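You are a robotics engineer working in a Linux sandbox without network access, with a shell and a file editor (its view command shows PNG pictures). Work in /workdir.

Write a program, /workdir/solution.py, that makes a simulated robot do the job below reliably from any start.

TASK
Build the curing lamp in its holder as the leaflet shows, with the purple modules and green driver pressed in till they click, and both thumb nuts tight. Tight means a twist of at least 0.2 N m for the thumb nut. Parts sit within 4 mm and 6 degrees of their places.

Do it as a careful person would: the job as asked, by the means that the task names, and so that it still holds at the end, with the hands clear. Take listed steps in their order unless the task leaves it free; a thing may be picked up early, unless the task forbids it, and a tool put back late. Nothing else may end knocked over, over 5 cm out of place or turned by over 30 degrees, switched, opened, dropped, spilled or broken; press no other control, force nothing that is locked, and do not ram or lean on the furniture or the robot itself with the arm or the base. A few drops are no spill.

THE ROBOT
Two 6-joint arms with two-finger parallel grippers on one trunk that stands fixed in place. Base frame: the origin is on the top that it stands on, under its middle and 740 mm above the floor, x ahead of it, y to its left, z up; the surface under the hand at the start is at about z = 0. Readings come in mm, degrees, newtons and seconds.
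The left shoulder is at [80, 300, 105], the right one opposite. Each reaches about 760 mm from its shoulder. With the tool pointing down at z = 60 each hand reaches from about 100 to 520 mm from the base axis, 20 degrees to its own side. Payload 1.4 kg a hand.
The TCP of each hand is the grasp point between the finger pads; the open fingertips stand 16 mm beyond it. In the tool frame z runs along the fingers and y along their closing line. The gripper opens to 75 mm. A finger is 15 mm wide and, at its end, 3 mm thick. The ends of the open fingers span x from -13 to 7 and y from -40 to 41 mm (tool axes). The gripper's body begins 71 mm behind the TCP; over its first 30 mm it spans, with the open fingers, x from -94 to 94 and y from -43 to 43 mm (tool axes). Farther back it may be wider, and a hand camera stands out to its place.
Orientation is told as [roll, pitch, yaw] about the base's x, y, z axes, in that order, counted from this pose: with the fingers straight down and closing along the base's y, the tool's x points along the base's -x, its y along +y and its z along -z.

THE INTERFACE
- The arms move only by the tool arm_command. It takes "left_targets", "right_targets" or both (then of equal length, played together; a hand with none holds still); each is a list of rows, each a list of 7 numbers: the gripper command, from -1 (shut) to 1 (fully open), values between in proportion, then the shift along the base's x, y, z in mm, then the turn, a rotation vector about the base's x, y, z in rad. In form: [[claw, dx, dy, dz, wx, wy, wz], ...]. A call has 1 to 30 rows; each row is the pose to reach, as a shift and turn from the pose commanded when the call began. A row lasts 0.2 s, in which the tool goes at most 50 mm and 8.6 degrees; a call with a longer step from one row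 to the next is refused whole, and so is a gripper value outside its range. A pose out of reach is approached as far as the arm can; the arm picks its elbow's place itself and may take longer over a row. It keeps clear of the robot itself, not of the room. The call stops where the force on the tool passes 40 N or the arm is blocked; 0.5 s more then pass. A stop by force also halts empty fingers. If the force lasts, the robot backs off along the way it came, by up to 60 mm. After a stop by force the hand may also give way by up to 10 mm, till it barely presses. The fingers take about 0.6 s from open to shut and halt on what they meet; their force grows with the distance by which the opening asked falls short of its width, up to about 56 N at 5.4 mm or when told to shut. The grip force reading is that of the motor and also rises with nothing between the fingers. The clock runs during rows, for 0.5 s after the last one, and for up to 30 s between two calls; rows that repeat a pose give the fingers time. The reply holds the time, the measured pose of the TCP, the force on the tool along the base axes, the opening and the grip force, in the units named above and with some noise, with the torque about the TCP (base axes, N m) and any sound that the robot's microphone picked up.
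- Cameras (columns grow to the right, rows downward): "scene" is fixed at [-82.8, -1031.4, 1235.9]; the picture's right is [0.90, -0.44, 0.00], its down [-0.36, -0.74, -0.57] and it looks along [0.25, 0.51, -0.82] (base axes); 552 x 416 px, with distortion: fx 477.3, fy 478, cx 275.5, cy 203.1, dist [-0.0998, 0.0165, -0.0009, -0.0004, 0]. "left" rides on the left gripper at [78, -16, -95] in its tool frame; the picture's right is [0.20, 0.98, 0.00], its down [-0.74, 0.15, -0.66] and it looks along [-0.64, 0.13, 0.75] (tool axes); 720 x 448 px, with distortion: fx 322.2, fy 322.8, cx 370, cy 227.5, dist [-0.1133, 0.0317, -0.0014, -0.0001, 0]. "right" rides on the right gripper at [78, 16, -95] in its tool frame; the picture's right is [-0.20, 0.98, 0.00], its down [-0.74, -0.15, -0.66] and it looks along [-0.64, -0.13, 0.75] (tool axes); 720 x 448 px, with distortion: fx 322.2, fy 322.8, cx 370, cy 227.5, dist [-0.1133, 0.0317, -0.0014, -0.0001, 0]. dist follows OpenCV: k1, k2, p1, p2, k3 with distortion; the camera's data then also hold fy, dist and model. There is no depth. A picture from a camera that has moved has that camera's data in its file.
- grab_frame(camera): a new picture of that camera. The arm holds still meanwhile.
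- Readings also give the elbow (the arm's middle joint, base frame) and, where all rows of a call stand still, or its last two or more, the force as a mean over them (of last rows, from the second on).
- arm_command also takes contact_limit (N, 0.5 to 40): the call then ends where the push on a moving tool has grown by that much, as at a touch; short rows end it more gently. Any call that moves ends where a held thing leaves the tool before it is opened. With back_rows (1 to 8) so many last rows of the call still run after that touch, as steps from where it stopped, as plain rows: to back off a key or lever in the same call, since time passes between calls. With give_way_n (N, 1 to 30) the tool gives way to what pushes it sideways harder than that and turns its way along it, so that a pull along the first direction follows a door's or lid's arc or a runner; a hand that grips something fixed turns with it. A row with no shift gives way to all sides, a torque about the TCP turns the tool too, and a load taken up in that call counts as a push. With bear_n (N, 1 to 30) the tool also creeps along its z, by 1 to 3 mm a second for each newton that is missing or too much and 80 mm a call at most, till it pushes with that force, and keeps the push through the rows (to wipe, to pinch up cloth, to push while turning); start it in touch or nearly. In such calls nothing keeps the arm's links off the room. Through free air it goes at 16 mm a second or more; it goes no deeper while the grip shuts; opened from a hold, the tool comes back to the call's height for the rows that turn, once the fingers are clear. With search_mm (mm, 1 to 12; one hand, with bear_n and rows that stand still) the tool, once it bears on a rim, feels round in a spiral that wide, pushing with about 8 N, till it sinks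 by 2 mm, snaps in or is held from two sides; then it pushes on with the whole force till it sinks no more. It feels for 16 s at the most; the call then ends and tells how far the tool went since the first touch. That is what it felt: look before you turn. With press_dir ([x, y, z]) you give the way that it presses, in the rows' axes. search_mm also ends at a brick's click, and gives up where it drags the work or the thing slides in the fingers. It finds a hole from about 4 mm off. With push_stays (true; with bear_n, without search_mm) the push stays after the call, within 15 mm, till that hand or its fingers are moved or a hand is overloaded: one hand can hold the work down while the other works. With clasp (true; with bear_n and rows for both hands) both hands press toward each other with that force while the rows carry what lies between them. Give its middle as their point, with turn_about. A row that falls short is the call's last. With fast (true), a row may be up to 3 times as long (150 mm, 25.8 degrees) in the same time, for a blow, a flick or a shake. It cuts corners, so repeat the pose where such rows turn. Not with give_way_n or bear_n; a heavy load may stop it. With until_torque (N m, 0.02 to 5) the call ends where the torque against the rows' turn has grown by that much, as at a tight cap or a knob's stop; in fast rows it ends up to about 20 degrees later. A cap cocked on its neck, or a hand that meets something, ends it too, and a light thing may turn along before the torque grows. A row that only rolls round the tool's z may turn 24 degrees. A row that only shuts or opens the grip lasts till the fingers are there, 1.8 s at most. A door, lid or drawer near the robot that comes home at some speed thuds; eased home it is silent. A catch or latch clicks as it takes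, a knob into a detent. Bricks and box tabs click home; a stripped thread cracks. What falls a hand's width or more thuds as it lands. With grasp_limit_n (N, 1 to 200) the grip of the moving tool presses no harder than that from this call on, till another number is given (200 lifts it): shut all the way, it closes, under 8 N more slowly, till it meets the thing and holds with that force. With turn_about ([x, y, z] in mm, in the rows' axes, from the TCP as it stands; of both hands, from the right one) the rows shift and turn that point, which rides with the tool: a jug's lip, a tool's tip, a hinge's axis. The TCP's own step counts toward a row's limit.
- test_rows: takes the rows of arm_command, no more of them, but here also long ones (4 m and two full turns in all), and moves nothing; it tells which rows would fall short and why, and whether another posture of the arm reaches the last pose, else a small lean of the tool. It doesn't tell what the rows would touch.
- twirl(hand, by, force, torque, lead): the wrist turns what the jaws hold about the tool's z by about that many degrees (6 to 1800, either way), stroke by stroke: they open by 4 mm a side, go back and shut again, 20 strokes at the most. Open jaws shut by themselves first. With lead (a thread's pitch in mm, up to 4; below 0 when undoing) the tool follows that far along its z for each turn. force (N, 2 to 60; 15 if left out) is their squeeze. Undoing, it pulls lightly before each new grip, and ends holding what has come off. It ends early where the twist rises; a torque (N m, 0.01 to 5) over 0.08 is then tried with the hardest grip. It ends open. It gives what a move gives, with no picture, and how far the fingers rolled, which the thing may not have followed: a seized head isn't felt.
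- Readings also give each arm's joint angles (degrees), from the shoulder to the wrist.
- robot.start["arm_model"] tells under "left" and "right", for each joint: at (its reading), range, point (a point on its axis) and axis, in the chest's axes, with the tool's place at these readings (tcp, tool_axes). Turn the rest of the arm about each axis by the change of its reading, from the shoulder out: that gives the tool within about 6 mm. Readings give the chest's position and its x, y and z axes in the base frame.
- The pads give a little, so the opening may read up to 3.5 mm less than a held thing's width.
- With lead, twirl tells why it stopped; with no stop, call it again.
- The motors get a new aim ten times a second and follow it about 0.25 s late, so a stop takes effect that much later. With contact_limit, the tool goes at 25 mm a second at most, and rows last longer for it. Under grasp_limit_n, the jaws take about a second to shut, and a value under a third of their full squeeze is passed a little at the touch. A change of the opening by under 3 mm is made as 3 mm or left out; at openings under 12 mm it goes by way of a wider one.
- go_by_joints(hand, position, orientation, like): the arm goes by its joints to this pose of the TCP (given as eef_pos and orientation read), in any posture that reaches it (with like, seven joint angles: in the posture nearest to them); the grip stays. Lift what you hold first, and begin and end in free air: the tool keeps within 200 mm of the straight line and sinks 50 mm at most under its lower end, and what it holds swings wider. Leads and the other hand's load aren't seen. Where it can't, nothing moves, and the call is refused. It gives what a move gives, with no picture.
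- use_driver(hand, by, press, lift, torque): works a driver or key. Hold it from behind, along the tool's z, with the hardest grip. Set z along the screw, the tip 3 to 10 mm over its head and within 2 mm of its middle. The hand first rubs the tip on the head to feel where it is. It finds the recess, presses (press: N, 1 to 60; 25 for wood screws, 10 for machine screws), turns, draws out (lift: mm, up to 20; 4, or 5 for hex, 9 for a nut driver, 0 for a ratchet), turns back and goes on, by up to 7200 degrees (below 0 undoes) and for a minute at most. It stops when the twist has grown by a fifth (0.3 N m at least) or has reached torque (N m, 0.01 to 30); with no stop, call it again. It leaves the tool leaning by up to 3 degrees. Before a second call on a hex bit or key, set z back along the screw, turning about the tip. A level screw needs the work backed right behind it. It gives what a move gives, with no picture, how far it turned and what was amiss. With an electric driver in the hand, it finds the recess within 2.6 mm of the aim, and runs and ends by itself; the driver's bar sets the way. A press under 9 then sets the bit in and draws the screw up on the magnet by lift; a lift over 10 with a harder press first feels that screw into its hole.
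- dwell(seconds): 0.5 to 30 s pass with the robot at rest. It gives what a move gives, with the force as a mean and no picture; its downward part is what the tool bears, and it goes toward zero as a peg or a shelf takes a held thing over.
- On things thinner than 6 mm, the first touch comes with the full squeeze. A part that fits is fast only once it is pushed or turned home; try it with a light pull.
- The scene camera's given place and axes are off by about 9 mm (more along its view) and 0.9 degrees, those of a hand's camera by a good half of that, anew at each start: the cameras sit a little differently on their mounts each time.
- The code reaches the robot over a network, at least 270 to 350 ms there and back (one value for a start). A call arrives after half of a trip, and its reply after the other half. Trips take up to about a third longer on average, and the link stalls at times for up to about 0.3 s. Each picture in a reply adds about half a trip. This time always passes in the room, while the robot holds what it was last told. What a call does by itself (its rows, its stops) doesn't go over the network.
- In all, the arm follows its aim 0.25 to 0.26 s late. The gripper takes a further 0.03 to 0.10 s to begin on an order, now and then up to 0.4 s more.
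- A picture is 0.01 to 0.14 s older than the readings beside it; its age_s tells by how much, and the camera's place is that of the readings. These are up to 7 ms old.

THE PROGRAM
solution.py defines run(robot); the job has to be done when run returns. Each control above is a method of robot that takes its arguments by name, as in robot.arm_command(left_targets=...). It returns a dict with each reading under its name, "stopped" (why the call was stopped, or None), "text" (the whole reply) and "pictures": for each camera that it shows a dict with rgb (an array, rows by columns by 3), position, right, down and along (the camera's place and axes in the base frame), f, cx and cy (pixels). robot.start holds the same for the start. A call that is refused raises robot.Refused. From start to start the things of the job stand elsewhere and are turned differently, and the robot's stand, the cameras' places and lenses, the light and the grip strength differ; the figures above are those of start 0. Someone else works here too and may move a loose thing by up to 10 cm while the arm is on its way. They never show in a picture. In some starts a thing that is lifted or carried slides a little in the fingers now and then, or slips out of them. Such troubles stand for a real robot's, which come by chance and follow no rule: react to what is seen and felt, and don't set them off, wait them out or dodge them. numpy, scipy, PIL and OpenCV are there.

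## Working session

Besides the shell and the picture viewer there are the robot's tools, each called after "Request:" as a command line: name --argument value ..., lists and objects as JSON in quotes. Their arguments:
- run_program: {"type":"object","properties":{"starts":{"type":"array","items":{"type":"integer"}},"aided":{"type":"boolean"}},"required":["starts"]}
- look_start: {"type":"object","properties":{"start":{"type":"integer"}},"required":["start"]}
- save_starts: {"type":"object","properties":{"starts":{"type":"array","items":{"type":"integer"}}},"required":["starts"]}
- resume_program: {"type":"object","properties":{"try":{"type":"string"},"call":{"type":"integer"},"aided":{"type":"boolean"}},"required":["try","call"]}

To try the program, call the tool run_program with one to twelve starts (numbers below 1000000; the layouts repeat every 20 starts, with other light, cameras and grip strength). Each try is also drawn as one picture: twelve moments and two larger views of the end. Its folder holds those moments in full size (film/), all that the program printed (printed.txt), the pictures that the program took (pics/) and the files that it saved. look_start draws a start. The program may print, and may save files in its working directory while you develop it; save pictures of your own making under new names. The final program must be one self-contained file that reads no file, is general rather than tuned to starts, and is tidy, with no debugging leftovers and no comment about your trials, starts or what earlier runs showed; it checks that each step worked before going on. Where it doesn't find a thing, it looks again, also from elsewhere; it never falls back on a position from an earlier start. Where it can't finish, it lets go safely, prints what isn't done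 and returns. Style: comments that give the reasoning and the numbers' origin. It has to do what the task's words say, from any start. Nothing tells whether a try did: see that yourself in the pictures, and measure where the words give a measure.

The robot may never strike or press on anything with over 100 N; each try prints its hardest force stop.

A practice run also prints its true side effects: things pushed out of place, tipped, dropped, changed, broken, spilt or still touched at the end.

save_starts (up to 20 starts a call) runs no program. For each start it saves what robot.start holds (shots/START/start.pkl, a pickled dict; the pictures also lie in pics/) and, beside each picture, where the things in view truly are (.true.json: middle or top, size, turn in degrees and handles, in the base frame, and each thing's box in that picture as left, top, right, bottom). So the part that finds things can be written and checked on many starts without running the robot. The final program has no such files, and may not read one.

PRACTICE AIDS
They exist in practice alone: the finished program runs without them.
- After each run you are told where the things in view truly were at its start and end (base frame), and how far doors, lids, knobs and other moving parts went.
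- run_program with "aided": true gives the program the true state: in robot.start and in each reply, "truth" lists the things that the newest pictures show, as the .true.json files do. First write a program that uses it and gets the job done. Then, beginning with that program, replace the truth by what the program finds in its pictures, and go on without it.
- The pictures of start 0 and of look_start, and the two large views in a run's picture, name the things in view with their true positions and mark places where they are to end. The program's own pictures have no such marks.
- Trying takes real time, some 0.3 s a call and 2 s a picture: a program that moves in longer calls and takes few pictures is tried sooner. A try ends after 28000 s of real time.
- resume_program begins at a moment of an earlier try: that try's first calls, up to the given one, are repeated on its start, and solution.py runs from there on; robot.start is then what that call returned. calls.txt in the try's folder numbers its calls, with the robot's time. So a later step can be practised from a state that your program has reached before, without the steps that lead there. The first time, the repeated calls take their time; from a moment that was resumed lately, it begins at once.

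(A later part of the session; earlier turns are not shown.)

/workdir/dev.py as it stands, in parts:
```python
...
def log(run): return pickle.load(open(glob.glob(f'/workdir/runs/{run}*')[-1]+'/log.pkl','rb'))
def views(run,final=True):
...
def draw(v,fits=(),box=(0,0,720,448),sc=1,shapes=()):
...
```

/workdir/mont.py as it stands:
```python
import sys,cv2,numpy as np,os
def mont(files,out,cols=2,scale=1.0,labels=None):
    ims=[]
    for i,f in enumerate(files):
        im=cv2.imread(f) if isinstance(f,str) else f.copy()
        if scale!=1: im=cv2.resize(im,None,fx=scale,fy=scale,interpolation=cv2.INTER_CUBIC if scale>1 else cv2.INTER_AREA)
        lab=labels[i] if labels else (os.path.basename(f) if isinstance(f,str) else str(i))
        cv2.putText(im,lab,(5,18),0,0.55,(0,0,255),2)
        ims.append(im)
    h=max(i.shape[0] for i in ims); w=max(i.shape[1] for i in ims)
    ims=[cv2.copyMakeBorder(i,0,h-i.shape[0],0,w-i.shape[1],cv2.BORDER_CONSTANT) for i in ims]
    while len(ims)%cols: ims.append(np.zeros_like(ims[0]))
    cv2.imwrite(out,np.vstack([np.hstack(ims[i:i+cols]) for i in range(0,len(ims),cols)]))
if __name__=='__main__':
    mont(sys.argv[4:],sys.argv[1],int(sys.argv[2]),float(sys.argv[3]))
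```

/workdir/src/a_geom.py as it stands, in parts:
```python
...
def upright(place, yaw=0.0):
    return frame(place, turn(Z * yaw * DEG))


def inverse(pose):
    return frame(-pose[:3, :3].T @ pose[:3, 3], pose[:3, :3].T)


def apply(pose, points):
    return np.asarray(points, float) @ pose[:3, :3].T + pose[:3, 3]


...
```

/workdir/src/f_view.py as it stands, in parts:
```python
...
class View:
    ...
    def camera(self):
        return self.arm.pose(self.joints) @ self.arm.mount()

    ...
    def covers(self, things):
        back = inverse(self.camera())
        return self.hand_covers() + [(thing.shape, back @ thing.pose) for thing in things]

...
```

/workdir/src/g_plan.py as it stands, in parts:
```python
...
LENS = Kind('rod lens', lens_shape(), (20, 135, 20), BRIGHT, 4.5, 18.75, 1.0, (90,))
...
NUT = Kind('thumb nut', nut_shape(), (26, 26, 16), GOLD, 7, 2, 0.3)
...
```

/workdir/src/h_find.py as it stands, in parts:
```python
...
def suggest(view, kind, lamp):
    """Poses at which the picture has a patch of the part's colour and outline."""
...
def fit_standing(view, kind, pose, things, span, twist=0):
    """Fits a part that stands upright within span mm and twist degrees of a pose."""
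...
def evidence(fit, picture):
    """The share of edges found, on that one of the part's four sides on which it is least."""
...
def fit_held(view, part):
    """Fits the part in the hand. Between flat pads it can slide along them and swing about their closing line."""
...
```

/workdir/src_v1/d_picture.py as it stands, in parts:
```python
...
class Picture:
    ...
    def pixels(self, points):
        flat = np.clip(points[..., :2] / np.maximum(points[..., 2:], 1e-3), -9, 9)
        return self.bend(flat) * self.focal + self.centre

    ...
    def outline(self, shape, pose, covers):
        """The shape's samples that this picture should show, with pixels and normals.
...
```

Request:
run_program --starts '[20,25,29,38]' --aided true

```text
start 20: the program ran to its end; ended at 1035 s after 443 calls; force stops 0; side effects: none; picture: runs/020_start20/film.png
truly, at the start (base frame, mm): reflector middle [297.0, 132.0, 18.0], turned -109.0 degrees; reflector middle [275.0, 66.0, 18.0], turned -109.0 degrees; reflector middle [252.0, -1.0, 18.0], turned -109.0 degrees; lamp housing middle [345.0, 42.0, 32.0], turned -109.0 degrees; rod lens middle [322.0, -670.0, 22.0], turned 1.0 degrees; glare hood middle [393.0, -669.0, 16.0], turned -89.0 degrees; light module middle [234.0, 154.0, 11.0], turned -109.0 degrees; light module middle [211.0, 87.0, 11.0], turned -109.0 degrees; light module middle [189.0, 21.0, 11.0], turned -109.0 degrees; thumb nut middle [252.0, -677.0, 12.0], turned -89.0 degrees; thumb nut middle [254.0, -747.0, 12.0], turned -89.0 degrees; driver block middle [255.0, -597.0, 22.0], turned -89.0 degrees; finned lamp base middle [310.0, -300.0, 60.0], turned -90.0 degrees; leaflet middle [618.0, -400.0, 133.0], turned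 -76.0 degrees; kitting tray middle [282.0, 63.0, 7.0], turned -109.0 degrees; lens cradle middle [322.0, -670.0, 12.0], turned -89.0 degrees
truly, at the end (base frame, mm): reflector middle [312.0, -234.0, 65.0], turned 168.0 degrees; reflector middle [312.0, -314.0, 65.0], turned 175.0 degrees; reflector middle [312.0, -274.0, 65.0], turned -170.0 degrees; lamp housing middle [312.0, -274.0, 74.0], turned -90.0 degrees; rod lens middle [312.0, -273.0, 92.0], turned 0.0 degrees; glare hood middle [311.0, -273.0, 95.0], turned 90.0 degrees; light module middle [311.0, -234.0, 53.0], turned -92.0 degrees; light module middle [311.0, -314.0, 53.0], turned -110.0 degrees; light module middle [311.0, -274.0, 53.0], turned -95.0 degrees; thumb nut middle [311.0, -352.0, 115.0], turned -72.0 degrees; thumb nut middle [311.0, -196.0, 115.0], turned -149.0 degrees; driver block middle [311.0, -399.0, 64.0], turned -90.0 degrees; finned lamp base middle [311.0, -299.0, 60.0], turned -90.0 degrees; lens cradle middle [321.0, -670.0, 12.0], turned -89.0 degrees; kitting tray middle [327.0, -670.0, 7.0], turned -89.0 degrees; leaflet middle [618.0, -400.0, 133.0], turned -76.0 degrees
left 0 call 441 t 1026.2 cpu 203

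start 25: the program ran to its end; ended at 743 s after 299 calls; force stops 0; side effects: none; picture: runs/020_start25/film.png
truly, at the start (base frame, mm): reflector middle [349.0, 441.0, 18.0], turned -93.0 degrees; reflector middle [346.0, 371.0, 18.0], turned -93.0 degrees; reflector middle [343.0, 302.0, 18.0], turned -93.0 degrees; lamp housing middle [420.0, 368.0, 32.0], turned -93.0 degrees; rod lens middle [287.0, -325.0, 22.0], turned -18.0 degrees; glare hood middle [354.0, -347.0, 16.0], turned -108.0 degrees; light module middle [282.0, 445.0, 11.0], turned -93.0 degrees; light module middle [279.0, 375.0, 11.0], turned -93.0 degrees; light module middle [276.0, 305.0, 11.0], turned -93.0 degrees; thumb nut middle [218.0, -308.0, 12.0], turned -108.0 degrees; thumb nut middle [197.0, -375.0, 12.0], turned -108.0 degrees; driver block middle [248.0, -234.0, 22.0], turned -108.0 degrees; kitting tray middle [354.0, 371.0, 7.0], turned -93.0 degrees; lens cradle middle [287.0, -325.0, 12.0], turned -108.0 degrees; kitting tray middle [291.0, -326.0, 7.0], turned -108.0 degrees; leaflet middle [600.0, -140.0, 133.0], turned -78.0 degrees
truly, at the end (base frame, mm): reflector middle [311.0, 24.0, 65.0], turned 177.0 degrees; reflector middle [312.0, -16.0, 65.0], turned -168.0 degrees; reflector middle [311.0, 65.0, 65.0], turned 177.0 degrees; lamp housing middle [311.0, 25.0, 74.0], turned 90.0 degrees; rod lens middle [287.0, -325.0, 22.0], turned -17.0 degrees; glare hood middle [354.0, -347.0, 16.0], turned -108.0 degrees; thumb nut middle [218.0, -308.0, 12.0], turned -108.0 degrees; thumb nut middle [197.0, -375.0, 12.0], turned -108.0 degrees; driver block middle [311.0, -101.0, 64.0], turned -90.0 degrees; lens cradle middle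 [287.0, -325.0, 12.0], turned -108.0 degrees; kitting tray middle [291.0, -326.0, 7.0], turned -108.0 degrees; kitting tray middle [354.0, 371.0, 7.0], turned -93.0 degrees
Not done, as the rod lens is out of reach: rod lens, hood, thumb nut, thumb nut
left 4 call 298 t 734.0 cpu 212

start 29: the program ran to its end; ended at 1096 s after 461 calls; force stops 0; side effects: none; picture: runs/020_start29/film.png
truly, at the start (base frame, mm): reflector middle [252.0, 121.0, 18.0], turned -103.0 degrees; reflector middle [235.0, 53.0, 18.0], turned -103.0 degrees; reflector middle [219.0, -16.0, 18.0], turned -103.0 degrees; lamp housing middle [308.0, 36.0, 32.0], turned -103.0 degrees; rod lens middle [280.0, -674.0, 22.0], turned 32.0 degrees; glare hood middle [340.0, -637.0, 16.0], turned -58.0 degrees; light module middle [186.0, 136.0, 11.0], turned -103.0 degrees; light module middle [170.0, 68.0, 11.0], turned -103.0 degrees; light module middle [154.0, 0.0, 11.0], turned -103.0 degrees; thumb nut middle [223.0, -715.0, 12.0], turned -58.0 degrees; thumb nut middle [260.0, -775.0, 12.0], turned -58.0 degrees; driver block middle [185.0, -645.0, 22.0], turned -58.0 degrees; finned lamp base middle [310.0, -300.0, 60.0], turned -90.0 degrees; leaflet middle [550.0, -192.0, 133.0], turned -90.0 degrees; kitting tray middle [243.0, 51.0, 7.0], turned -103.0 degrees; kitting tray middle [284.0, -672.0, 7.0], turned -58.0 degrees
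truly, at the end (base frame, mm): reflector middle [310.0, -234.0, 65.0], turned -179.0 degrees; reflector middle [310.0, -314.0, 65.0], turned 166.0 degrees; reflector middle [310.0, -274.0, 65.0], turned -164.0 degrees; lamp housing middle [310.0, -275.0, 74.0], turned -91.0 degrees; rod lens middle [310.0, -276.0, 92.0], turned -177.0 degrees; glare hood middle [310.0, -274.0, 95.0], turned 90.0 degrees; light module middle [311.0, -234.0, 53.0], turned -179.0 degrees; light module middle [310.0, -314.0, 53.0], turned -104.0 degrees; light module middle [310.0, -274.0, 53.0], turned -99.0 degrees; thumb nut middle [310.0, -352.0, 115.0], turned -120.0 degrees; thumb nut middle [311.0, -196.0, 115.0], turned -33.0 degrees; driver block middle [310.0, -399.0, 64.0], turned -90.0 degrees; lens cradle middle [281.0, -674.0, 12.0], turned -57.0 degrees; finned lamp base middle [310.0, -299.0, 60.0], turned -90.0 degrees; kitting tray middle [284.0, -672.0, 7.0], turned -58.0 degrees
left 0 call 459 t 1087.7 cpu 200

start 38: the program ran to its end; ended at 1138 s after 463 calls; force stops 0; side effects: none; picture: runs/020_start38/film.png
truly, at the start (base frame, mm): reflector middle [300.0, 447.0, 18.0], turned -100.0 degrees; reflector middle [288.0, 378.0, 18.0], turned -100.0 degrees; reflector middle [276.0, 309.0, 18.0], turned -100.0 degrees; lamp housing middle [361.0, 366.0, 32.0], turned -100.0 degrees; rod lens middle [318.0, -268.0, 22.0], turned 11.0 degrees; glare hood middle [387.0, -255.0, 16.0], turned -79.0 degrees; light module middle [234.0, 458.0, 11.0], turned -100.0 degrees; light module middle [222.0, 389.0, 11.0], turned -100.0 degrees; light module middle [210.0, 320.0, 11.0], turned -100.0 degrees; thumb nut middle [250.0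, -286.0, 12.0], turned -79.0 degrees; thumb nut middle [263.0, -355.0, 12.0], turned -79.0 degrees; driver block middle [240.0, -206.0, 22.0], turned -79.0 degrees; lens cradle middle [318.0, -268.0, 12.0], turned -79.0 degrees; kitting tray middle [323.0, -267.0, 7.0], turned -79.0 degrees; kitting tray middle [296.0, 377.0, 7.0], turned -100.0 degrees; finned lamp base middle [310.0, 50.0, 60.0], turned -90.0 degrees
truly, at the end (base frame, mm): lamp housing middle [309.0, 76.0, 74.0], turned 90.0 degrees; rod lens middle [309.0, 77.0, 92.0], turned 144.0 degrees; glare hood middle [310.0, 75.0, 95.0], turned 90.0 degrees; thumb nut middle [304.0, -364.0, 15.0], turned -100.0 degrees; thumb nut middle [309.0, -2.0, 115.0], turned 179.0 degrees; driver block middle [309.0, -49.0, 64.0], turned -90.0 degrees; kitting tray middle [296.0, 377.0, 7.0], turned -100.0 degrees; kitting tray middle [323.0, -267.0, 7.0], turned -79.0 degrees
Not done, as no thumb nut was found: thumb nut
left 1 call 462 t 1130.9 cpu 243
```

```bash
cd /workdir; cut -c1-140 runs/020_start20/say.txt | grep -v '^cal\|^first\|^at grasp\|^grip\|^refit' | head -170
```

```text
== light module right lean 0 cost 11.9 [210.   85.1   5.2] known 9 call 24 t 52.3 cpu 95
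in hand 1.0 53 [ 0.4 -0.1 -0.1 -0.1 -0.2 -0. ] tip 7.5
lamp 0.96 169 [-0.2  0.7 -0.3  0.1  0.1 -0. ]
aligned [ 1.   0.9 28.2]
in hand 1.0 53 [ 0.3  0.  -0.4 -0.  -0.4 -0. ] tip 7.1
lamp 0.9 147 [-0.3 -0.3 -0.1  0.   0.   0. ]
aligned [0.1 0.5 6.7]
sink -1 [0.1 0.3 1.5] [ 1.6 -0.3  5.4]
press 12 False [-0.5  0.6  0.8] [-0.1 -0.1 -0. ] [ 0.1  1.1 10.9]
press 16 False [-0.3  0.7  0.1] [-0.1 -0.1  0.1] [-0.4  0.4 14.3]
press 19 False [-0.4  0.8 -0.2] [-0.2 -0.1  0. ] [ 0.4 -0.8 16.9]
press 22 True [-0.5  1.1 -1. ] [-0.2 -0.2  0. ] [ 0.   0.4 20.2]
lamp 0.94 210 [-1.1  0.7 -0.2  0.1  0.   0.1]
seated 0.98 57 [-0.2  0.1  0.1  0.1  0.1  0. ] ('TRUE', [310.0, -315.0, 53.0], -110.0, 0, 46.0)
== light module right lean 0 cost 12.1 [184.8  20.7   4.1] known 8 call 48 t 135.1 cpu 103
in hand 0.98 54 [ 0.8 -0.1 -0.7 -0.1 -0.6 -0. ] tip 8.2
lamp 0.95 222 [ 1.7 -0.3  0.5  0.   0.1 -0.1]
aligned [-0.8  0.3 27.5]
in hand 0.95 52 [ 0.4  0.  -0.5 -0.  -0.4 -0. ] tip 7.8
lamp 0.92 208 [-0.8 -0.2 -0.3  0.  -0.  -0.1]
aligned [-0.7 -0.4  6.3]
sink -1 [-0.1  0.3  1.8] [-0.5 -1.2  3.7]
press 12 False [-0.2  0.6  1.1] [-0.1 -0.1 -0. ] [ 1.2  0.7 11.3]
press 16 False [-0.4  1.   0.7] [-0.2 -0.2 -0. ] [-0.2  0.3 14. ]
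press 19 True [-0.9  1.  -0.4] [-0.3 -0.2 -0.1] [ 0.  -0.8 14.9]
lamp 0.94 263 [-0.5  0.9  0.3 -0.   0.   0.1]
seated 1.0 59 [-0.1  0.   0.1  0.1  0.1  0. ] ('TRUE', [310.0, -275.0, 53.0], -95.0, 0, 46.0)
== light module right lean 0 cost 12.8 [231.7 153.7   7.4] known 7 call 71 t 183.6 cpu 111
NOT THERE ('TRUE', [206.0, 94.0, 11.0], -106.0, 0, 4.0)
== light module right lean 0 cost 11.9 [203.3  92.8   8. ] known 7 call 77 t 203.8 cpu 126
in hand 0.98 52 [ 0.6 -0.1  0.1 -0.1 -0.2  0. ] tip 7.2
lamp 0.9 214 [ 1.  -0.3 -0.4 -0.  -0.1  0. ]
aligned [ 0.2  1.9 26.6]
in hand 0.96 51 [ 0.3  0.  -0.5 -0.  -0.2  0. ] tip 6.7
lamp 0.9 184 [-0.4  0.3  0.4  0.  -0.  -0.1]
aligned [0.2 0.1 6.6]
sink -1 [-0.1 -0.6  0.6] [-1.9 -0.8  3.4]
press 12 False [-0.2 -0.4  0. ] [-0.  -0.1  0. ] [-0.5 -0.3 11.6]
press 16 False [-0.5  0.3 -0.5] [-0.1 -0.1 -0.1] [-0.2  0.1 14.5]
press 19 True [-0.8  0.2 -1.5] [-0.3  0.  -0.1] [ 0.  -0.4 15.5]
lamp 0.88 189 [-0.6 -0.1  0.  -0.  -0.  -0. ]
seated 0.98 58 [-0.1 -0.   0.   0.   0.   0. ] ('TRUE', [310.0, -235.0, 53.0], -92.0, 0, 46.0)
== driver right lean 0 cost 8.2 [ 251.3 -601.     2.3] known 6 call 98 t 253.7 cpu 134
in hand 0.94 179 [ 1.   0.   2.  -0.  -0.8 -0.1] tip 17.1
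lamp 0.94 110 [ 0.9 -1.6 -0.2  0.   0.1 -0.1]
aligned [ 0.9  1.1 24.5]
in hand 0.94 179 [ 0.1  0.  -0.  -0.   0.3 -0.1] tip 17.1
lamp 0.77 74 [-0.1  1.3 -0.1 -0.  -0.   0.1]
aligned [-0.3 -1.3  6.7]
in hand 0.93 176 [ 0.   0.  -0.  -0.1  0.1 -0.1] tip 17.1
lamp 0.66 65 [-0.  -0.3  0.   0.   0.  -0. ]
aligned [-0.6  0.9  7.4]
in hand 0.94 178 [ 0.1  0.  -0.1 -0.  -0.1 -0.1] tip 17.0
lamp 0.72 69 [ 0.3 -0.4  0.2 -0.  -0.   0. ]
aligned [-0.   0.7  7.7]
sink -1 [0.6 0.4 0.4] [ 0.3 -0.6  3.3]
press 12 False [-0.2 -0.5 -0.5] [ 0.1 -0.3 -0. ] [-0.3  0.3  9.2]
press 16 False [-0.2 -0.8 -0.9] [ 0.1 -0.4  0. ] [ 0.2 -0.2 14.6]
press 19 False [-0.3 -0.9 -1. ] [ 0.2 -0.4  0. ] [ 0.2 -0.4 16.6]
press 22 True [-0.4 -0.9 -2. ] [ 0.2 -0.4 -0. ] [-0.6  0.2 18.4]
lamp 0.8 78 [-0.9  0.1 -0.1 -0.   0.  -0.1]
seated 0.98 186 [ 0.5  0.4 -0.   0.2 -0.2 -0.1] ('TRUE', [310.0, -400.0, 64.0], -90.0, 0, 46.0)
== reflector right lean 0 cost 9.0 [272.4  63.9   7. ] known 6 call 132 t 322.6 cpu 144
in hand 0.88 100 [ 1.2 -0.1  0.1  0.  -0.3 -0. ] tip 14.1
lamp 0.92 212 [ 0.6 -0.1 -0.1 -0.1 -0.   0.2]
aligned [ 0.7  0.4 31.9]
in hand 0.91 104 [ 0.2  0.1 -0.3  0.   0.4  0. ] tip 13.8
lamp 0.9 205 [-0.4  0.5  0.2  0.  -0.  -0.1]
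aligned [ 0.2 -0.8 12.6]
sink 6.6 [-0.7  0.1  5.2] [0. 0. 0.]
sink -1 [-0.7  0.1  0.1] [1.  0.  4.1]
lamp 0.93 257 [-0.5  0.1  0.2  0.   0.   0. ]
seated 0.86 125 [-0.4 -0.2  0.  -0.2 -0.1  0. ] ('TRUE', [309.0, -315.0, 65.0], 175.0, 0, 51.0)
== reflector right lean 0 cost 8.9 [248.3  -1.6   6.3] known 5 call 152 t 373.5 cpu 154
in hand 0.92 109 [ 0.2 -0.1  0.1 -0.  -0.3 -0. ] tip 14.2
lamp 0.81 196 [ 0.7 -0.3 -0.3 -0.  -0.  -0.3]
aligned [-1.   2.9 30.4]
in hand 0.94 111 [ 0.1  0.  -0.2  0.   0.1  0. ] tip 14.0
lamp 0.79 179 [-0.4  0.5  0.1  0.  -0.  -0.1]
aligned [ 1.  -0.3 12.3]
in hand 0.92 109 [ 0.  0. -0. -0.  0. -0.] tip 14.0
lamp 0.83 188 [ 0.2  0.  -0.1  0.   0.  -0. ]
aligned [ 0.2 -0.1 12.9]
sink 6.9 [-0.5  0.5  6.2] [-0.9 -0.7  0.4]
sink -1 [0.5 0.7 0.2] [2.2 0.4 4.4]
lamp 0.87 232 [-0.7 -0.  -0.1  0.  -0.   0.1]
seated 0.85 117 [ 0.7  0.5  0.   0.   0.1 -0. ] ('TRUE', [311.0, -275.0, 65.0], -170.0, 0, 51.0)
== reflector right lean 0 cost 9.8 [297.3 129.2   4.1] known 4 call 178 t 432.6 cpu 164
in hand 0.89 107 [ 0.6 -0.1 -1.2 -0.1 -0.6 -0. ] tip 12.4
lamp 0.69 176 [ 1.5  1.6  0.5 -0.1  0.1  0.7]
aligned [-3.   1.7 34.3]
in hand 0.92 110 [-0.1 -0.   0.1  0.1  0.1  0. ] tip 12.6
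lamp 0.71 163 [-0.2 -1.1 -0.   0.   0.   0. ]
aligned [ 0.2  2.3 11.8]
in hand 0.92 110 [-0. -0.  0. -0.  0. -0.] tip 12.6
lamp 0.67 153 [ 0.2 -0.4 -0.   0.   0.  -0. ]
aligned [-0.2  0.8 12.7]
sink 6.7 [-0.6  1.1  6. ] [-0.8 -0.3  0.5]
sink -1 [-0.3  1.   0. ] [-0.4  0.4  2.7]
lamp 0.66 146 [-0.9  0.5 -0.1 -0.  -0.   0. ]
seated 0.93 127 [-0.   0.6  0.   0.1 -0.2 -0. ] ('TRUE', [310.0, -234.0, 65.0], 168.0, 0, 51.0)
== housing right lean 6 cost 9.1 [342.6  39.3   6.4] known 3 call 205 t 494.0 cpu 172
in hand 0.89 173 [ 0.7  0.   0.1 -0.1 -0.7  0. ] tip 16.8
lamp 0.71 218 [ 1.3 -0.5 -0.2 -0.  -0.   0.1]
aligned [-1.4  1.1 92.8]
in hand 0.87 171 [ 0.3 -0.  -0.1 -0.  -0.1 -0. ] tip 16.8
lamp 0.7 225 [-0.1  0.1 -0.2  0.   0.  -0.1]
aligned [ 1.   0.1 70.3]
in hand 0.87 170 [ 0. -0.  0. -0.  0. -0.] tip 16.8
lamp 0.73 237 [-0.4 -0.2 -0.1  0.  -0.  -0.1]
aligned [ 0.1  0.2 70.1]
sink 58.9 [-0.7  0.3 57.6] [1.2 0.4 0.6]
sink 46.4 [-0.4  0.3 56.7] [0.4 0.1 8. ]
SEARCH [-1.1  0.5 52.5]
sink 41.3 [-0.9  0.5 40.1] [ 0.2  0.2 -1.1]
sink 28.8 [-0.9  0.5 27.7] [ 0.8  0.  -1.3]
sink 16.4 [-0.9  0.5 15.6] [-0.1  0.9 -1.7]
sink 4.4 [-0.8  0.3  3. ] [-0.3  0.1 -0.6]
sink -1 [-0.4  0.4  0.5] [-0.2 -0.3  1. ]
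lamp 0.59 250 [-1.5 -0.4  0.9  0.  -0.  -0.5]
seated 0.91 158 [-0.2  0.9 -0.3 -0.4  0.5  0.7] ('TRUE', [310.0, -274.0, 74.0], -89.0, 0, 46.0)
SURVEY rod lens call 238 t 570.5 cpu 180
== rod lens right lean 6 cost 12.6 [ 315.3 -688.3   12. ] known 4 call 240 t 577.6 cpu 185
in hand 0.77 79 [0.7 0.  0.  0.  0.3 0.2] tip 3.0
lamp 0.63 167 [ 0.5  0.7 -0.8 -0.   0.1 -0.2]
aligned [-1.5 -4.  43.7]
in hand 0.87 90 [-0.   0.1 -0.3  0.   0.2 -0. ] tip 2.7
lamp 0.67 143 [ 0.3 -0.   0.2  0.   0.  -0.1]
aligned [-0.2  0.1 22.4]
hook in -1 [ 0.1  3.6 20.2]
hook at wall [-0.1 -1.5 18.8] [-0.2  2.2 -0.9]
hook level [-0.3 -4.  12. ] [-1.2 -0.2 -1.2]
sink 6.0 [-0.9 -0.7  4.8] [ 1.5 -0.7  0.5]
sink -1 [-0.9 -1.3  0.7] [ 1.  -0.4  3.6]
lamp 0.6 180 [-0.8 -0.2 -0.2 -0.  -0.  -0.1]
seated 0.68 93 [-0.6 -0.3  0.   0.1 -0.   0.3] ('TRUE', [310.0, -275.0, 92.0], -179.0, 90, 82.0)
== hood right lean 12 cost 12.3 [ 386.6 -673.7    4.5] known 3 call 270 t 646.6 cpu 190
in hand 0.97 230 [ 0.7 -0.   0.8  0.1 -0.5 -0. ] tip 13.4
lamp 0.78 139 [ 0.7  0.9 -0.5 -0.   0.1  0.3]
aligned [-1.3 -4.4 36. ]
in hand 0.98 231 [ 0.  -0.   0.1  0.1 -0.  -0. ] tip 13.5
lamp 0.65 88 [ 0.3 -0.  -0.   0.   0.  -0.1]
aligned [-0.8 -0.1 22. ]
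sink 16.0 [ 0.1  0.  20.4] [-0.2  0.2  4.6]
SEARCH [-1.3 -0.3 16.6]
sink 10.6 [ 1.1  0.1 12. ] [-0.7 -0.9  1.3]
sink 6.0 [ 1.4  0.2 11.7] [1.  0.3 5.4]
SEARCH [-2.3 -0.2  7.4]
sink -1 [-0.3  0.1  1.2] [0.5 0.7 2.5]
lamp 0.55 81 [-1.2  0.6 -0.  -0.  -0.  -0.1]
seated 0.88 223 [-0.7  0.   0.2  0.3  0.1  0.2] ('TRUE', [310.0, -274.0, 95.0], 90.0, 0, 83.0)
== thumb nut right lean 0 cost 8.5 [ 246.2 -680.9    5. ] known 2 call 301 t 729.9 cpu 196
in hand 0.68 27 [-3.1 -0.   4.3  0.   0.2 -0. ] tip 11.0
lamp 0.91 418 [ 0.9 -1.7  0.8  0.1 -0.   0.1]
aligned [ 0.6  5.3 20.1]
in hand 0.36 14 [-3.5 -0.2 -5.6 -0.1 -0.1 -0. ] tip 5.4
lamp 0.92 416 [ 0.  -0.4 -0.   0.  -0.   0.1]
aligned [-0.4  1.1  5. ]
in hand 0.44 17 [-1.5 -0.2 -8.5 -0.1 -0.3 -0. ] tip 2.5
lamp 0.94 418 [ 0.2 -0.5  0.1  0.  -0.  -0.1]
aligned [-0.2  0.9  4.7]
sink -2 [-0.   0.8 -1. ] [ 0.4 -0.1  2.8]
caught 1.58 [-0.  -0.1 -0.6]
started 195 [ 0.2  0.7 -1.7] [-0.3 -0.3  0.1]
pull 0.7 [-2.3  0.8 -7.8]
lamp 0.89 395 [ 0.6  1.1 -0.4 -0.   0.1 -0.3]
seated 0.52 31 [-0.2  0.3  0.  -0.1 -0.   0. ] ('TRUE', [310.0, -353.0, 120.0], -158.0, 0, 112.0)
stroke right 0 250 call 334 t 794.8 cpu 198
lamp 0.81 427 [-0.6  0.2  0.3 -0.1  0.   0.2]
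turned 0.07 [ 3.  -1.8  2.1] 25.2
```

```bash
cd /workdir && tail -14 runs/020_start25/say.txt | cut -c1-420; echo; tail -32 runs/020_start38/say.txt | cut -c1-200; grep -h '^[A-Z!]' runs/020_*/say.txt | cut -c1-160
```

```text
lamp 0.68 228 [ 1.3  0.9 -0.2 -0.   0.   0.1]
aligned [-0.7 -0.4 71.3]
sink 60.1 [-0.2 -0.8 59. ] [ 1.2 -1.3 -1. ]
sink 47.8 [ 0.2 -0.9 56.5] [ 2.6 -3.6  5.5]
SEARCH [-1.9 -0.2 48.9]
sink 37.7 [-1.3 -0.5 36.6] [-1.6  2.6 -3.5]
sink 25.3 [-0.5 -1.1 23.5] [ 1.1 -0.4 -1.3]
sink 12.3 [-0.6 -0.8 13.1] [ 2.3 -1.8 -0.3]
sink -1 [ 0.2 -0.5  0.4] [ 1.2 -1.2 -1.2]
lamp 0.79 348 [-1.1  0.8 -0.   0.  -0.  -0. ]
seated 0.96 135 [-0.1  0.4 -0.3  0.1  0.3 -0. ] ('TRUE', [311.0, 25.0, 74.0], 90.0, 0, 46.0)
NO WAY rod lens [('rod lens', array([ 352. , -340.6,   12. ])), ('hood', array([ 356.6, -350. ,    5.2])), ('thumb nut', array([ 220.6, -306.4,    5.9]))]
SURVEY rod lens call 281 t 674.8 cpu 176
NO WAY rod lens [('rod lens', array([ 354.6, -336.8,   11.1])), ('hood', array([ 357. , -350.3,    5.5]))]

in hand 0.84 32 [ 0.3  0.  -0.3  0.  -0.1 -0. ] tip 11.1
lamp 0.82 385 [-0.9  0.2 -0.6 -0.  -0.   0.2]
aligned [-0.9 -1.1  3.6]
sink -2 [ 0.6  0.5 -1.3] [1.9 1.6 3.4]
caught 0.72 [ 0.8  0.2 -1.3]
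started 130 [-0.5  0.5 -1.7] [-0.1 -0.   0.1]
pull 1.18 [-0.7 -1.2 -5.6]
lamp 0.73 240 [ 0.8  1.1 -0.2 -0.   0.1 -0.3]
seated 0.57 34 [-1.1 -0.1 -0.   0.  -0.1  0. ] ('TRUE', [310.0, -2.0, 120.0], 159.0, 0, 112.0)
stroke right 6 240 call 363 t 905.8 cpu 227
lamp 0.79 459 [-0.7 -0.8  0.1 -0.  -0.   0.4]
turned 0.09 [3.  3.2 2. ] 24.9
turned 0.09 [5.  5.1 1.9] 25.2
turned 0.08 [-0.6 -0.9  0.4] 25.5
turned 0.03 [2.7 2.9 0.3] 25.2
turned 0.09 [ 0.7 -0.1  1.2] 24.9
turned 0.06 [5.8 5.5 2.9] 24.9
turned 0.07 [-1.4 -2.2  0.8] 25.2
turned 0.22 [3.6 3.3 2.8] 25.2
tight 0.18 0.26 [-1.2 -2.8 -0.4] -111.0
tight 0.36 0.44 [-1.6 -3.1 -0.1] -107.2
== thumb nut right lean 24 cost 18.3 [ 245.9 -288.8    5.4] known 1 call 405 t 1008.1 cpu 228
refit 20 0.88 53 0.74 [-3.2 -0.7  3.6 -0.  -0.1  0. ] 9.0
refit 3 0.7 40 0.55 [-1.6  0.3 -0.3  0.1  0.1  0. ] 8.7
at grasp [-0.5 -0.5 -1.2 -0.2  0.   0.1]
grip 25.2 55.2
!! 413 heard: thud|stopped in row 10 (right hand): the held thing left the tool; the commanded pose is now the measured one
LOST 0.0 [ 315.5 -363.9  224.5] ('TRUE', [304.0, -364.0, 15.0], -100.0, 52, -3.0)
== thumb nut right lean 24 cost 18.4 [ 245.1 -293.6    8.7] known 1 call 414 t 1026.1 cpu 230
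refit 20 0.05 3 0.0 [-19.4   1.9   0.6   0.    0.    0. ] 9.3
NOT THERE ('TRUE', [304.0, -364.0, 15.0], -100.0, 52, -3.0)
SURVEY thumb nut call 419 t 1035.9 cpu 230
NOT THERE ('TRUE', [206.0, 94.0, 11.0], -106.0, 0, 4.0)
SEARCH [-1.1  0.5 52.5]
SURVEY rod lens call 238 t 570.5 cpu 180
SEARCH [-1.3 -0.3 16.6]
SEARCH [-2.3 -0.2  7.4]
SEARCH [-1.9 -0.2 48.9]
NO WAY rod lens [('rod lens', array([ 352. , -340.6,   12. ])), ('hood', array([ 356.6, -350. ,    5.2])), ('thumb nut', array([ 220.6, -306.4,    5.9]))]
SURVEY rod lens call 281 t 674.8 cpu 176
NO WAY rod lens [('rod lens', array([ 354.6, -336.8,   11.1])), ('hood', array([ 357. , -350.3,    5.5]))]
NOT THERE ('TRUE', [168.0, 49.0, 11.0], -113.0, 0, 4.0)
SURVEY driver call 106 t 275.6 cpu 129
SURVEY light module call 77 t 207.5 cpu 136
SEARCH [-0.5 -1.  14.2]
SEARCH [-1.1 -1.3  1.3]
!! 413 heard: thud|stopped in row 10 (right hand): the held thing left the tool; the commanded pose is now the measured one
LOST 0.0 [ 315.5 -363.9  224.5] ('TRUE', [304.0, -364.0, 15.0], -100.0, 52, -3.0)
NOT THERE ('TRUE', [304.0, -364.0, 15.0], -100.0, 52, -3.0)
SURVEY thumb nut call 419 t 1035.9 cpu 230
```

```bash
cd /workdir && export OMP_NUM_THREADS=1; grep -h -A4 '== thumb\|== hood\|== rod' runs/020_start{20,29,38}/say.txt | grep -v '^at grasp\|^--\|^grip' | cut -c1-110; sed -n 405,420p runs/020_start38/calls.txt | cut -c1-150; cat > t11.py <<'E'
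from dev import *
V=views('020_start38');I=[];Lb=[]
for v in V:
    if v.call in range(405,424):
        I.append(draw(v,(),(160,0,580,330),1));Lb.append(f'{v.call} {v.tag}')
V=views('020_start20')
for v in V:
    if v.kind is NUT and v.tag in('near','over') and len(I)<8:
        f=fit_held(v,v.part) if v.part else fit_standing(v,NUT,[p for n,p in v.d['loose'] if n=='thumb nut'][0],[v.lamp],3)
        I.append(draw(v,[f],(300,150,440,260),3));Lb.append(f'{v.call} {v.tag}')
mont(I,'v/a.png',4,labels=Lb)
E
python t11.py
```

```text
== rod lens right lean 6 cost 12.6 [ 315.3 -688.3   12. ] known 4 call 240 t 577.6 cpu 185
refit 20 0.84 136 0.67 [ -0.5 -14.5   1.4  -0.3  -0.    0.3] 13.4
refit 3 0.91 147 0.6 [-0.2  0.   0.1 -0.3 -0.  -0.2] 13.5
== hood right lean 12 cost 12.3 [ 386.6 -673.7    4.5] known 3 call 270 t 646.6 cpu 190
refit 20 0.92 292 0.84 [-0.7 -0.4  1.3  0.5  0.4 -0. ] 5.8
refit 3 0.91 258 0.84 [-0.3  0.1 -0.2  0.5  0.9 -0.1] 5.6
== thumb nut right lean 0 cost 8.5 [ 246.2 -680.9    5. ] known 2 call 301 t 729.9 cpu 196
refit 20 0.83 50 0.65 [-2.6  0.   3.7  0.  -0.1  0. ] 8.7
refit 3 0.68 41 0.41 [-2.2  1.1  0.7 -0.  -0.   0. ] 9.4
== thumb nut right lean 0 cost 9.2 [ 246.6 -749.9    4.4] known 1 call 375 t 887.0 cpu 200
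refit 20 0.85 51 0.71 [-1.6 -0.2  2.3  0.  -0.1  0. ] 6.7
refit 3 0.83 50 0.67 [ 0.9 -0.3 -1.5  0.   0.   0. ] 5.2
== rod lens right lean 0 cost 11.9 [ 278.6 -679.1    9.7] known 4 call 238 t 591.1 cpu 182
refit 20 0.83 135 0.5 [-2.5  2.8  2.5 -1.4 -0.  -0.1] 12.2
refit 3 0.83 134 0.13 [ 0.7  8.8  2.5  0.1 -0.   0.2] 14.7
== hood right lean 6 cost 9.9 [ 340.8 -639.6    5.9] known 3 call 278 t 680.6 cpu 188
refit 20 0.9 286 0.79 [ 0.6 -0.   0.1  0.2  0.1 -0.2] 6.0
refit 3 0.97 265 0.92 [ 0.   0.2  0.   0.1  0.4 -0.1] 6.0
== thumb nut right lean 0 cost 8.9 [ 222.2 -716.2    6.6] known 2 call 303 t 737.6 cpu 193
refit 20 0.78 47 0.41 [ 0.5 -2.5  0.   0.  -0.   0. ] 6.6
refit 3 0.8 48 0.53 [-3.3  1.1  1.5  0.  -0.  -0. ] 8.1
== thumb nut right lean 18 cost 13.1 [ 259.2 -776.9    7.7] known 1 call 369 t 882.3 cpu 196
refit 20 0.92 55 0.75 [-2.2  2.2  1.9 -0.  -0.  -0. ] 9.6
refit 3 0.87 52 0.64 [ 0.  -2.1 -1.4 -0.   0.2 -0. ] 8.3
== rod lens right lean 12 cost 14.7 [ 312.3 -267.9   13.3] known 4 call 255 t 660.5 cpu 213
refit 20 0.84 136 0.67 [-1.6  3.2  1.  -0.1 -0.  -1. ] 14.3
refit 3 0.93 150 0.77 [ 0.2  0.1  0.2  0.1  0.  -0. ] 14.5
== hood right lean 12 cost 12.6 [ 384.5 -258.5    5.7] known 3 call 293 t 746.6 cpu 219
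refit 20 0.9 288 0.8 [-1.  -2.   1.2  0.4  0.4  0.3] 6.8
refit 3 0.93 273 0.87 [ 0.8  2.2 -0.6  0.4  0.4 -0.3] 6.2
== thumb nut right lean 6 cost 10.0 [ 260.2 -358.9    6.1] known 2 call 324 t 829.3 cpu 225
refit 20 0.78 47 0.59 [-0.6  1.7  3.2  0.  -0.   0. ] 9.3
refit 3 0.9 54 0.76 [-2.9 -0.3 -0.1  0.   0.  -0. ] 9.3
== thumb nut right lean 24 cost 18.3 [ 245.9 -288.8    5.4] known 1 call 405 t 1008.1 cpu 228
refit 20 0.88 53 0.74 [-3.2 -0.7  3.6 -0.  -0.1  0. ] 9.0
refit 3 0.7 40 0.55 [-1.6  0.3 -0.3  0.1  0.1  0. ] 8.7
== thumb nut right lean 24 cost 18.4 [ 245.1 -293.6    8.7] known 1 call 414 t 1026.1 cpu 230
refit 20 0.05 3 0.0 [-19.4   1.9   0.6   0.    0.    0. ] 9.3
NOT THERE ('TRUE', [304.0, -364.0, 15.0], -100.0, 52, -3.0)
SURVEY thumb nut call 419 t 1035.9 cpu 230
405 1008.1 s arm_command
406 1014.2 s arm_command
407 1014.6 s grab_frame
408 1017.2 s arm_command
409 1018.6 s arm_command
410 1019.0 s grab_frame
411 1020.7 s arm_command
412 1022.7 s arm_command
413 1026.1 s arm_command
414 1026.4 s grab_frame
415 1028.5 s arm_command
416 1031.3 s arm_command
417 1033.9 s arm_command
418 1034.3 s grab_frame
419 1035.9 s arm_command
420 1043.4 s arm_command
```

View /workdir/v/a.png

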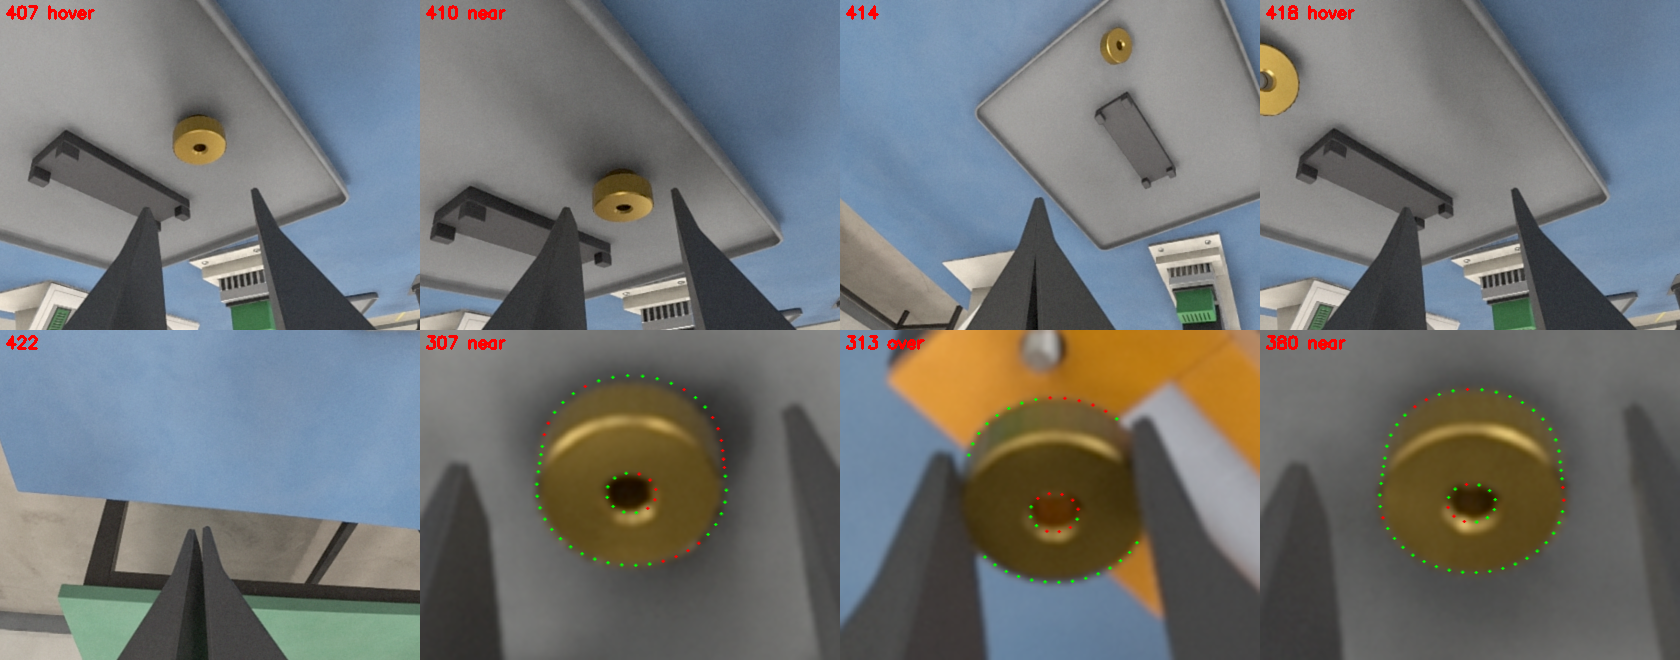

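```bash
cd /workdir && export OMP_NUM_THREADS=1; grep -h  '^at grasp' runs/020_start{20,25,29,38}/say.txt | awk '{printf "%s ", $0; if (NR%3==0) print ""}' | sed 's/at grasp//g'; echo; grep -h '^in hand' runs/020_start{20,25,29,38}/say.txt | awk '$3<0.8' | cut -c1-90; cat > t11.py <<'E'
from dev import *
V=views('020_start25');I=[];Lb=[]
M=log('020_start25')[-1][2]@inverse(upright((310,0,0),0))
for v in V:
    p=inverse(v.camera())@upright((287,-325,12),-18)
    n=len(v.picture.outline(LENS.shape,p,v.covers([v.lamp]))[0])
    if n>60 and v.part is None and len(I)<8:
        c=v.picture.pixels(apply(p,10*Z)).astype(int);x0,y0=np.clip(c-(140,110),0,(440,228))
        F=[fit_standing(v,LENS,s,[v.lamp],24,15) for s in suggest(v,LENS,v.lamp)]
        print(v.call,[((v.camera()@f.pose)[:3,3].round(),round(f.share,2),round(evidence(f,v.picture),2)) for f in F])
        I.append(draw(v,[f for f in F if f.share>.6],(x0,y0,x0+280,y0+220),1.5));Lb.append(f'{v.call} {v.tag}')
V=views('020_start20')
for v in V:
    if v.kind is NUT and v.tag in('close',) and len(I)<12:
        I.append(draw(v,[fit_held(v,v.part)],(300,150,440,260),3));Lb.append(f'{v.call} {v.tag}')
mont(I,'v/a.png',4,labels=Lb)
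E
python t11.py
```

```text
 [ 0.7 -1.   0.3 -0.1  0.1  0.1]  [-0.5  0.1 -1.1 -0.1 -0.1 -0. ]  [-0.3  0.1  1.1  0.1  0.1 -0.1] 
 [ 0.9  0.4  0.9  0.2  0.2 -0.4]  [ 1.3  0.1 -0.1 -0.1 -0.2  0.1]  [ 0.6 -0.4 -0.  -0.  -0.   0.2] 
 [ 0.2  0.3  3.1 -0.3 -0.  -0.1]  [ 0.6  0.5 -1.1  0.1  0.1 -0.2]  [ 0.9 -0.2  1.4  0.2  0.3 -0.1] 
 [-1.7  0.2 -4.4 -0.1 -0.2  0.1]  [ 0.8 -0.1  0.3  0.   0.4  0.2]  [ 1.2  0.6 -0.1 -0.1 -0.1  0.3] 
 [ 0.9  0.8  0.6 -0.3  0.1  0.1]  [ 0.5 -1.2 -0.6  0.1  0.1 -0. ]  [ 1.   0.2 -0.5 -0.  -0.1  0.2] 
 [ 1.1  0.2  0.2 -0.1  0.3  0.1]  [ 1.2 -0.1 -0.3 -0.1  0.1 -0.1]  [-0.  -1.  -0.   0.  -0.1  0.1] 
 [-0.2 -0.3 -1.4 -0.2 -0.2  0.2]  [ 0.9  0.4 -1.  -0.1  0.   0.2]  [ 0.1 -0.5  0.2 -0.   0.1 -0. ] 
 [ 0.9  0.  -0.2  0.1 -0.   0.2]  [ 0.8  0.4  0.7  0.1 -0.1  0.3]  [-0.9 -0.2 -0.8  0.1 -0.2  0.2] 
 [ 0.6  0.3 -0.3 -0.1 -0.1  0.3]  [ 1.2 -0.1  0.4  0.1  0.   0.4]  [ 0.5  0.3 -0.4  0.  -0.   0.2] 
 [ 0.5 -0.9  0.4  0.2 -0.1  0.4]  [0.4 0.7 1.  0.1 0.3 0.1]  [-0.   0.3 -0.4  0.1  0.1 -0. ] 
 [-0.4  1.1  0.2 -0.1 -0.  -0.1]  [ 1.  -0.7  0.6  0.3  0.3  0.1]  [ 0.8  0.  -0.1 -0.   0.1  0.1] 
 [ 0.6  0.5 -0.5 -0.2 -0.   0.1]  [ 0.8  0.4 -1.   0.  -0.2  0.4]  [ 0.4 -0.3 -0.5 -0.   0.1  0.1] 
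 [ 0.4  0.5  0.2 -0.1 -0.   0.1]  [ 0.2  0.1 -1.3 -0.4 -0.2  0.1]  [ 0.7  0.6 -0.8 -0.1 -0.1  0.2] 
 [ 1.   0.1 -0.2 -0.4 -0.2  0. ]  [ 0.2 -0.1 -0.4  0.1 -0.1  0.1]  [ 0.1 -0.3 -0.6  0.3  0.  -0.1] 
 [-0.8  1.  -0.3 -0.2  0.1 -0.3]  [-0.5 -0.5 -1.2 -0.2  0.   0.1] 
in hand 0.77 79 [0.7 0.  0.  0.  0.3 0.2] tip 3.0
in hand 0.68 27 [-3.1 -0.   4.3  0.   0.2 -0. ] tip 11.0
in hand 0.36 14 [-3.5 -0.2 -5.6 -0.1 -0.1 -0. ] tip 5.4
in hand 0.44 17 [-1.5 -0.2 -8.5 -0.1 -0.3 -0. ] tip 2.5
in hand 0.64 25 [ 1.   0.   2.3  0.  -1.   0. ] tip 9.6
in hand 0.68 27 [ 0.3  0.   0.3  0.  -0.7  0. ] tip 10.0
in hand 0.42 16 [-1.6 -0.2 -8.7 -0.1 -0.  -0. ] tip 0.6
in hand 0.64 25 [-2.6  0.   2.1  0.  -0.4 -0. ] tip 8.7
in hand 0.62 24 [-0.3 -0.   0.5  0.  -0.3 -0. ] tip 9.1
in hand 0.62 24 [-0.2 -0.   0.4  0.  -0.2 -0. ] tip 9.3
in hand 0.76 86 [0.1 0.2 1.2 0.1 0.3 0. ] tip 15.1
in hand 0.67 72 [-0.2  0.1  1.8  0.1  0.9 -0. ] tip 7.9
3 [(array([ 354., -336.,   11.]), 0.77, np.float64(0.36)), (array([ 352., -341.,   12.]), 0.76, np.float64(0.36)), (array([ 363., -307.,   13.]), 0.67, np.float64(0.33)), (array([ 279., -155.,    3.]), 0.85, np.float64(0.0))]
5 [(array([ 356., -336.,   12.]), 0.51, np.float64(0.09)), (array([ 349., -358.,   11.]), 0.51, np.float64(0.03)), (array([ 366., -302.,   13.]), 0.51, np.float64(0.14)), (array([ 355., -336.,   12.]), 0.53, np.float64(0.13))]
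7 [(array([ 398., -322.,    8.]), 0.77, np.float64(0.0)), (array([ 384., -364.,    8.]), 0.81, np.float64(0.0)), (array([ 343., -356.,   12.]), 0.6, np.float64(0.0)), (array([ 360., -311.,   10.]), 0.6, np.float64(0.0))]
12 [(array([ 203., -237.,   14.]), 0.63, np.float64(0.3)), (array([ 203., -236.,   14.]), 0.63, np.float64(0.3)), (array([ 279., -193.,   13.]), 0.53, np.float64(0.18)), (array([370., 251.,  12.]), 0.64, np.float64(0.0))]
14 [(array([ 334., -356.,   11.]), 0.45, np.float64(0.0)), (array([ 284., -322.,   17.]), 0.93, np.float64(0.0)), (array([ 284., -323.,   16.]), 0.93, np.float64(0.0)), (array([ 332., -361.,   11.]), 0.48, np.float64(0.0))]
17 [(array([497., 334.,  14.]), 0.37, np.float64(0.0)), (array([ 308., -150.,   12.]), 0.64, np.float64(0.0)), (array([ 283., -190.,   14.]), 0.6, np.float64(0.2)), (array([274., -80.,  11.]), 0.62, np.float64(0.17))]
19 [(array([358., 384.,  10.]), 0.27, np.float64(0.0)), (array([543., 326.,  16.]), 0.24, np.float64(0.0)), (array([416., 383.,  12.]), 0.52, np.float64(0.0)), (array([318., 342.,  12.]), 0.35, np.float64(0.0))]
21 [(array([ 184., -290.,   13.]), 0.67, np.float64(0.39)), (array([316., 393.,  13.]), 0.43, np.float64(0.0)), (array([ 201., -234.,   14.]), 0.58, np.float64(0.18)), (array([307., 325.,  11.]), 0.3, np.float64(0.1))]
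```

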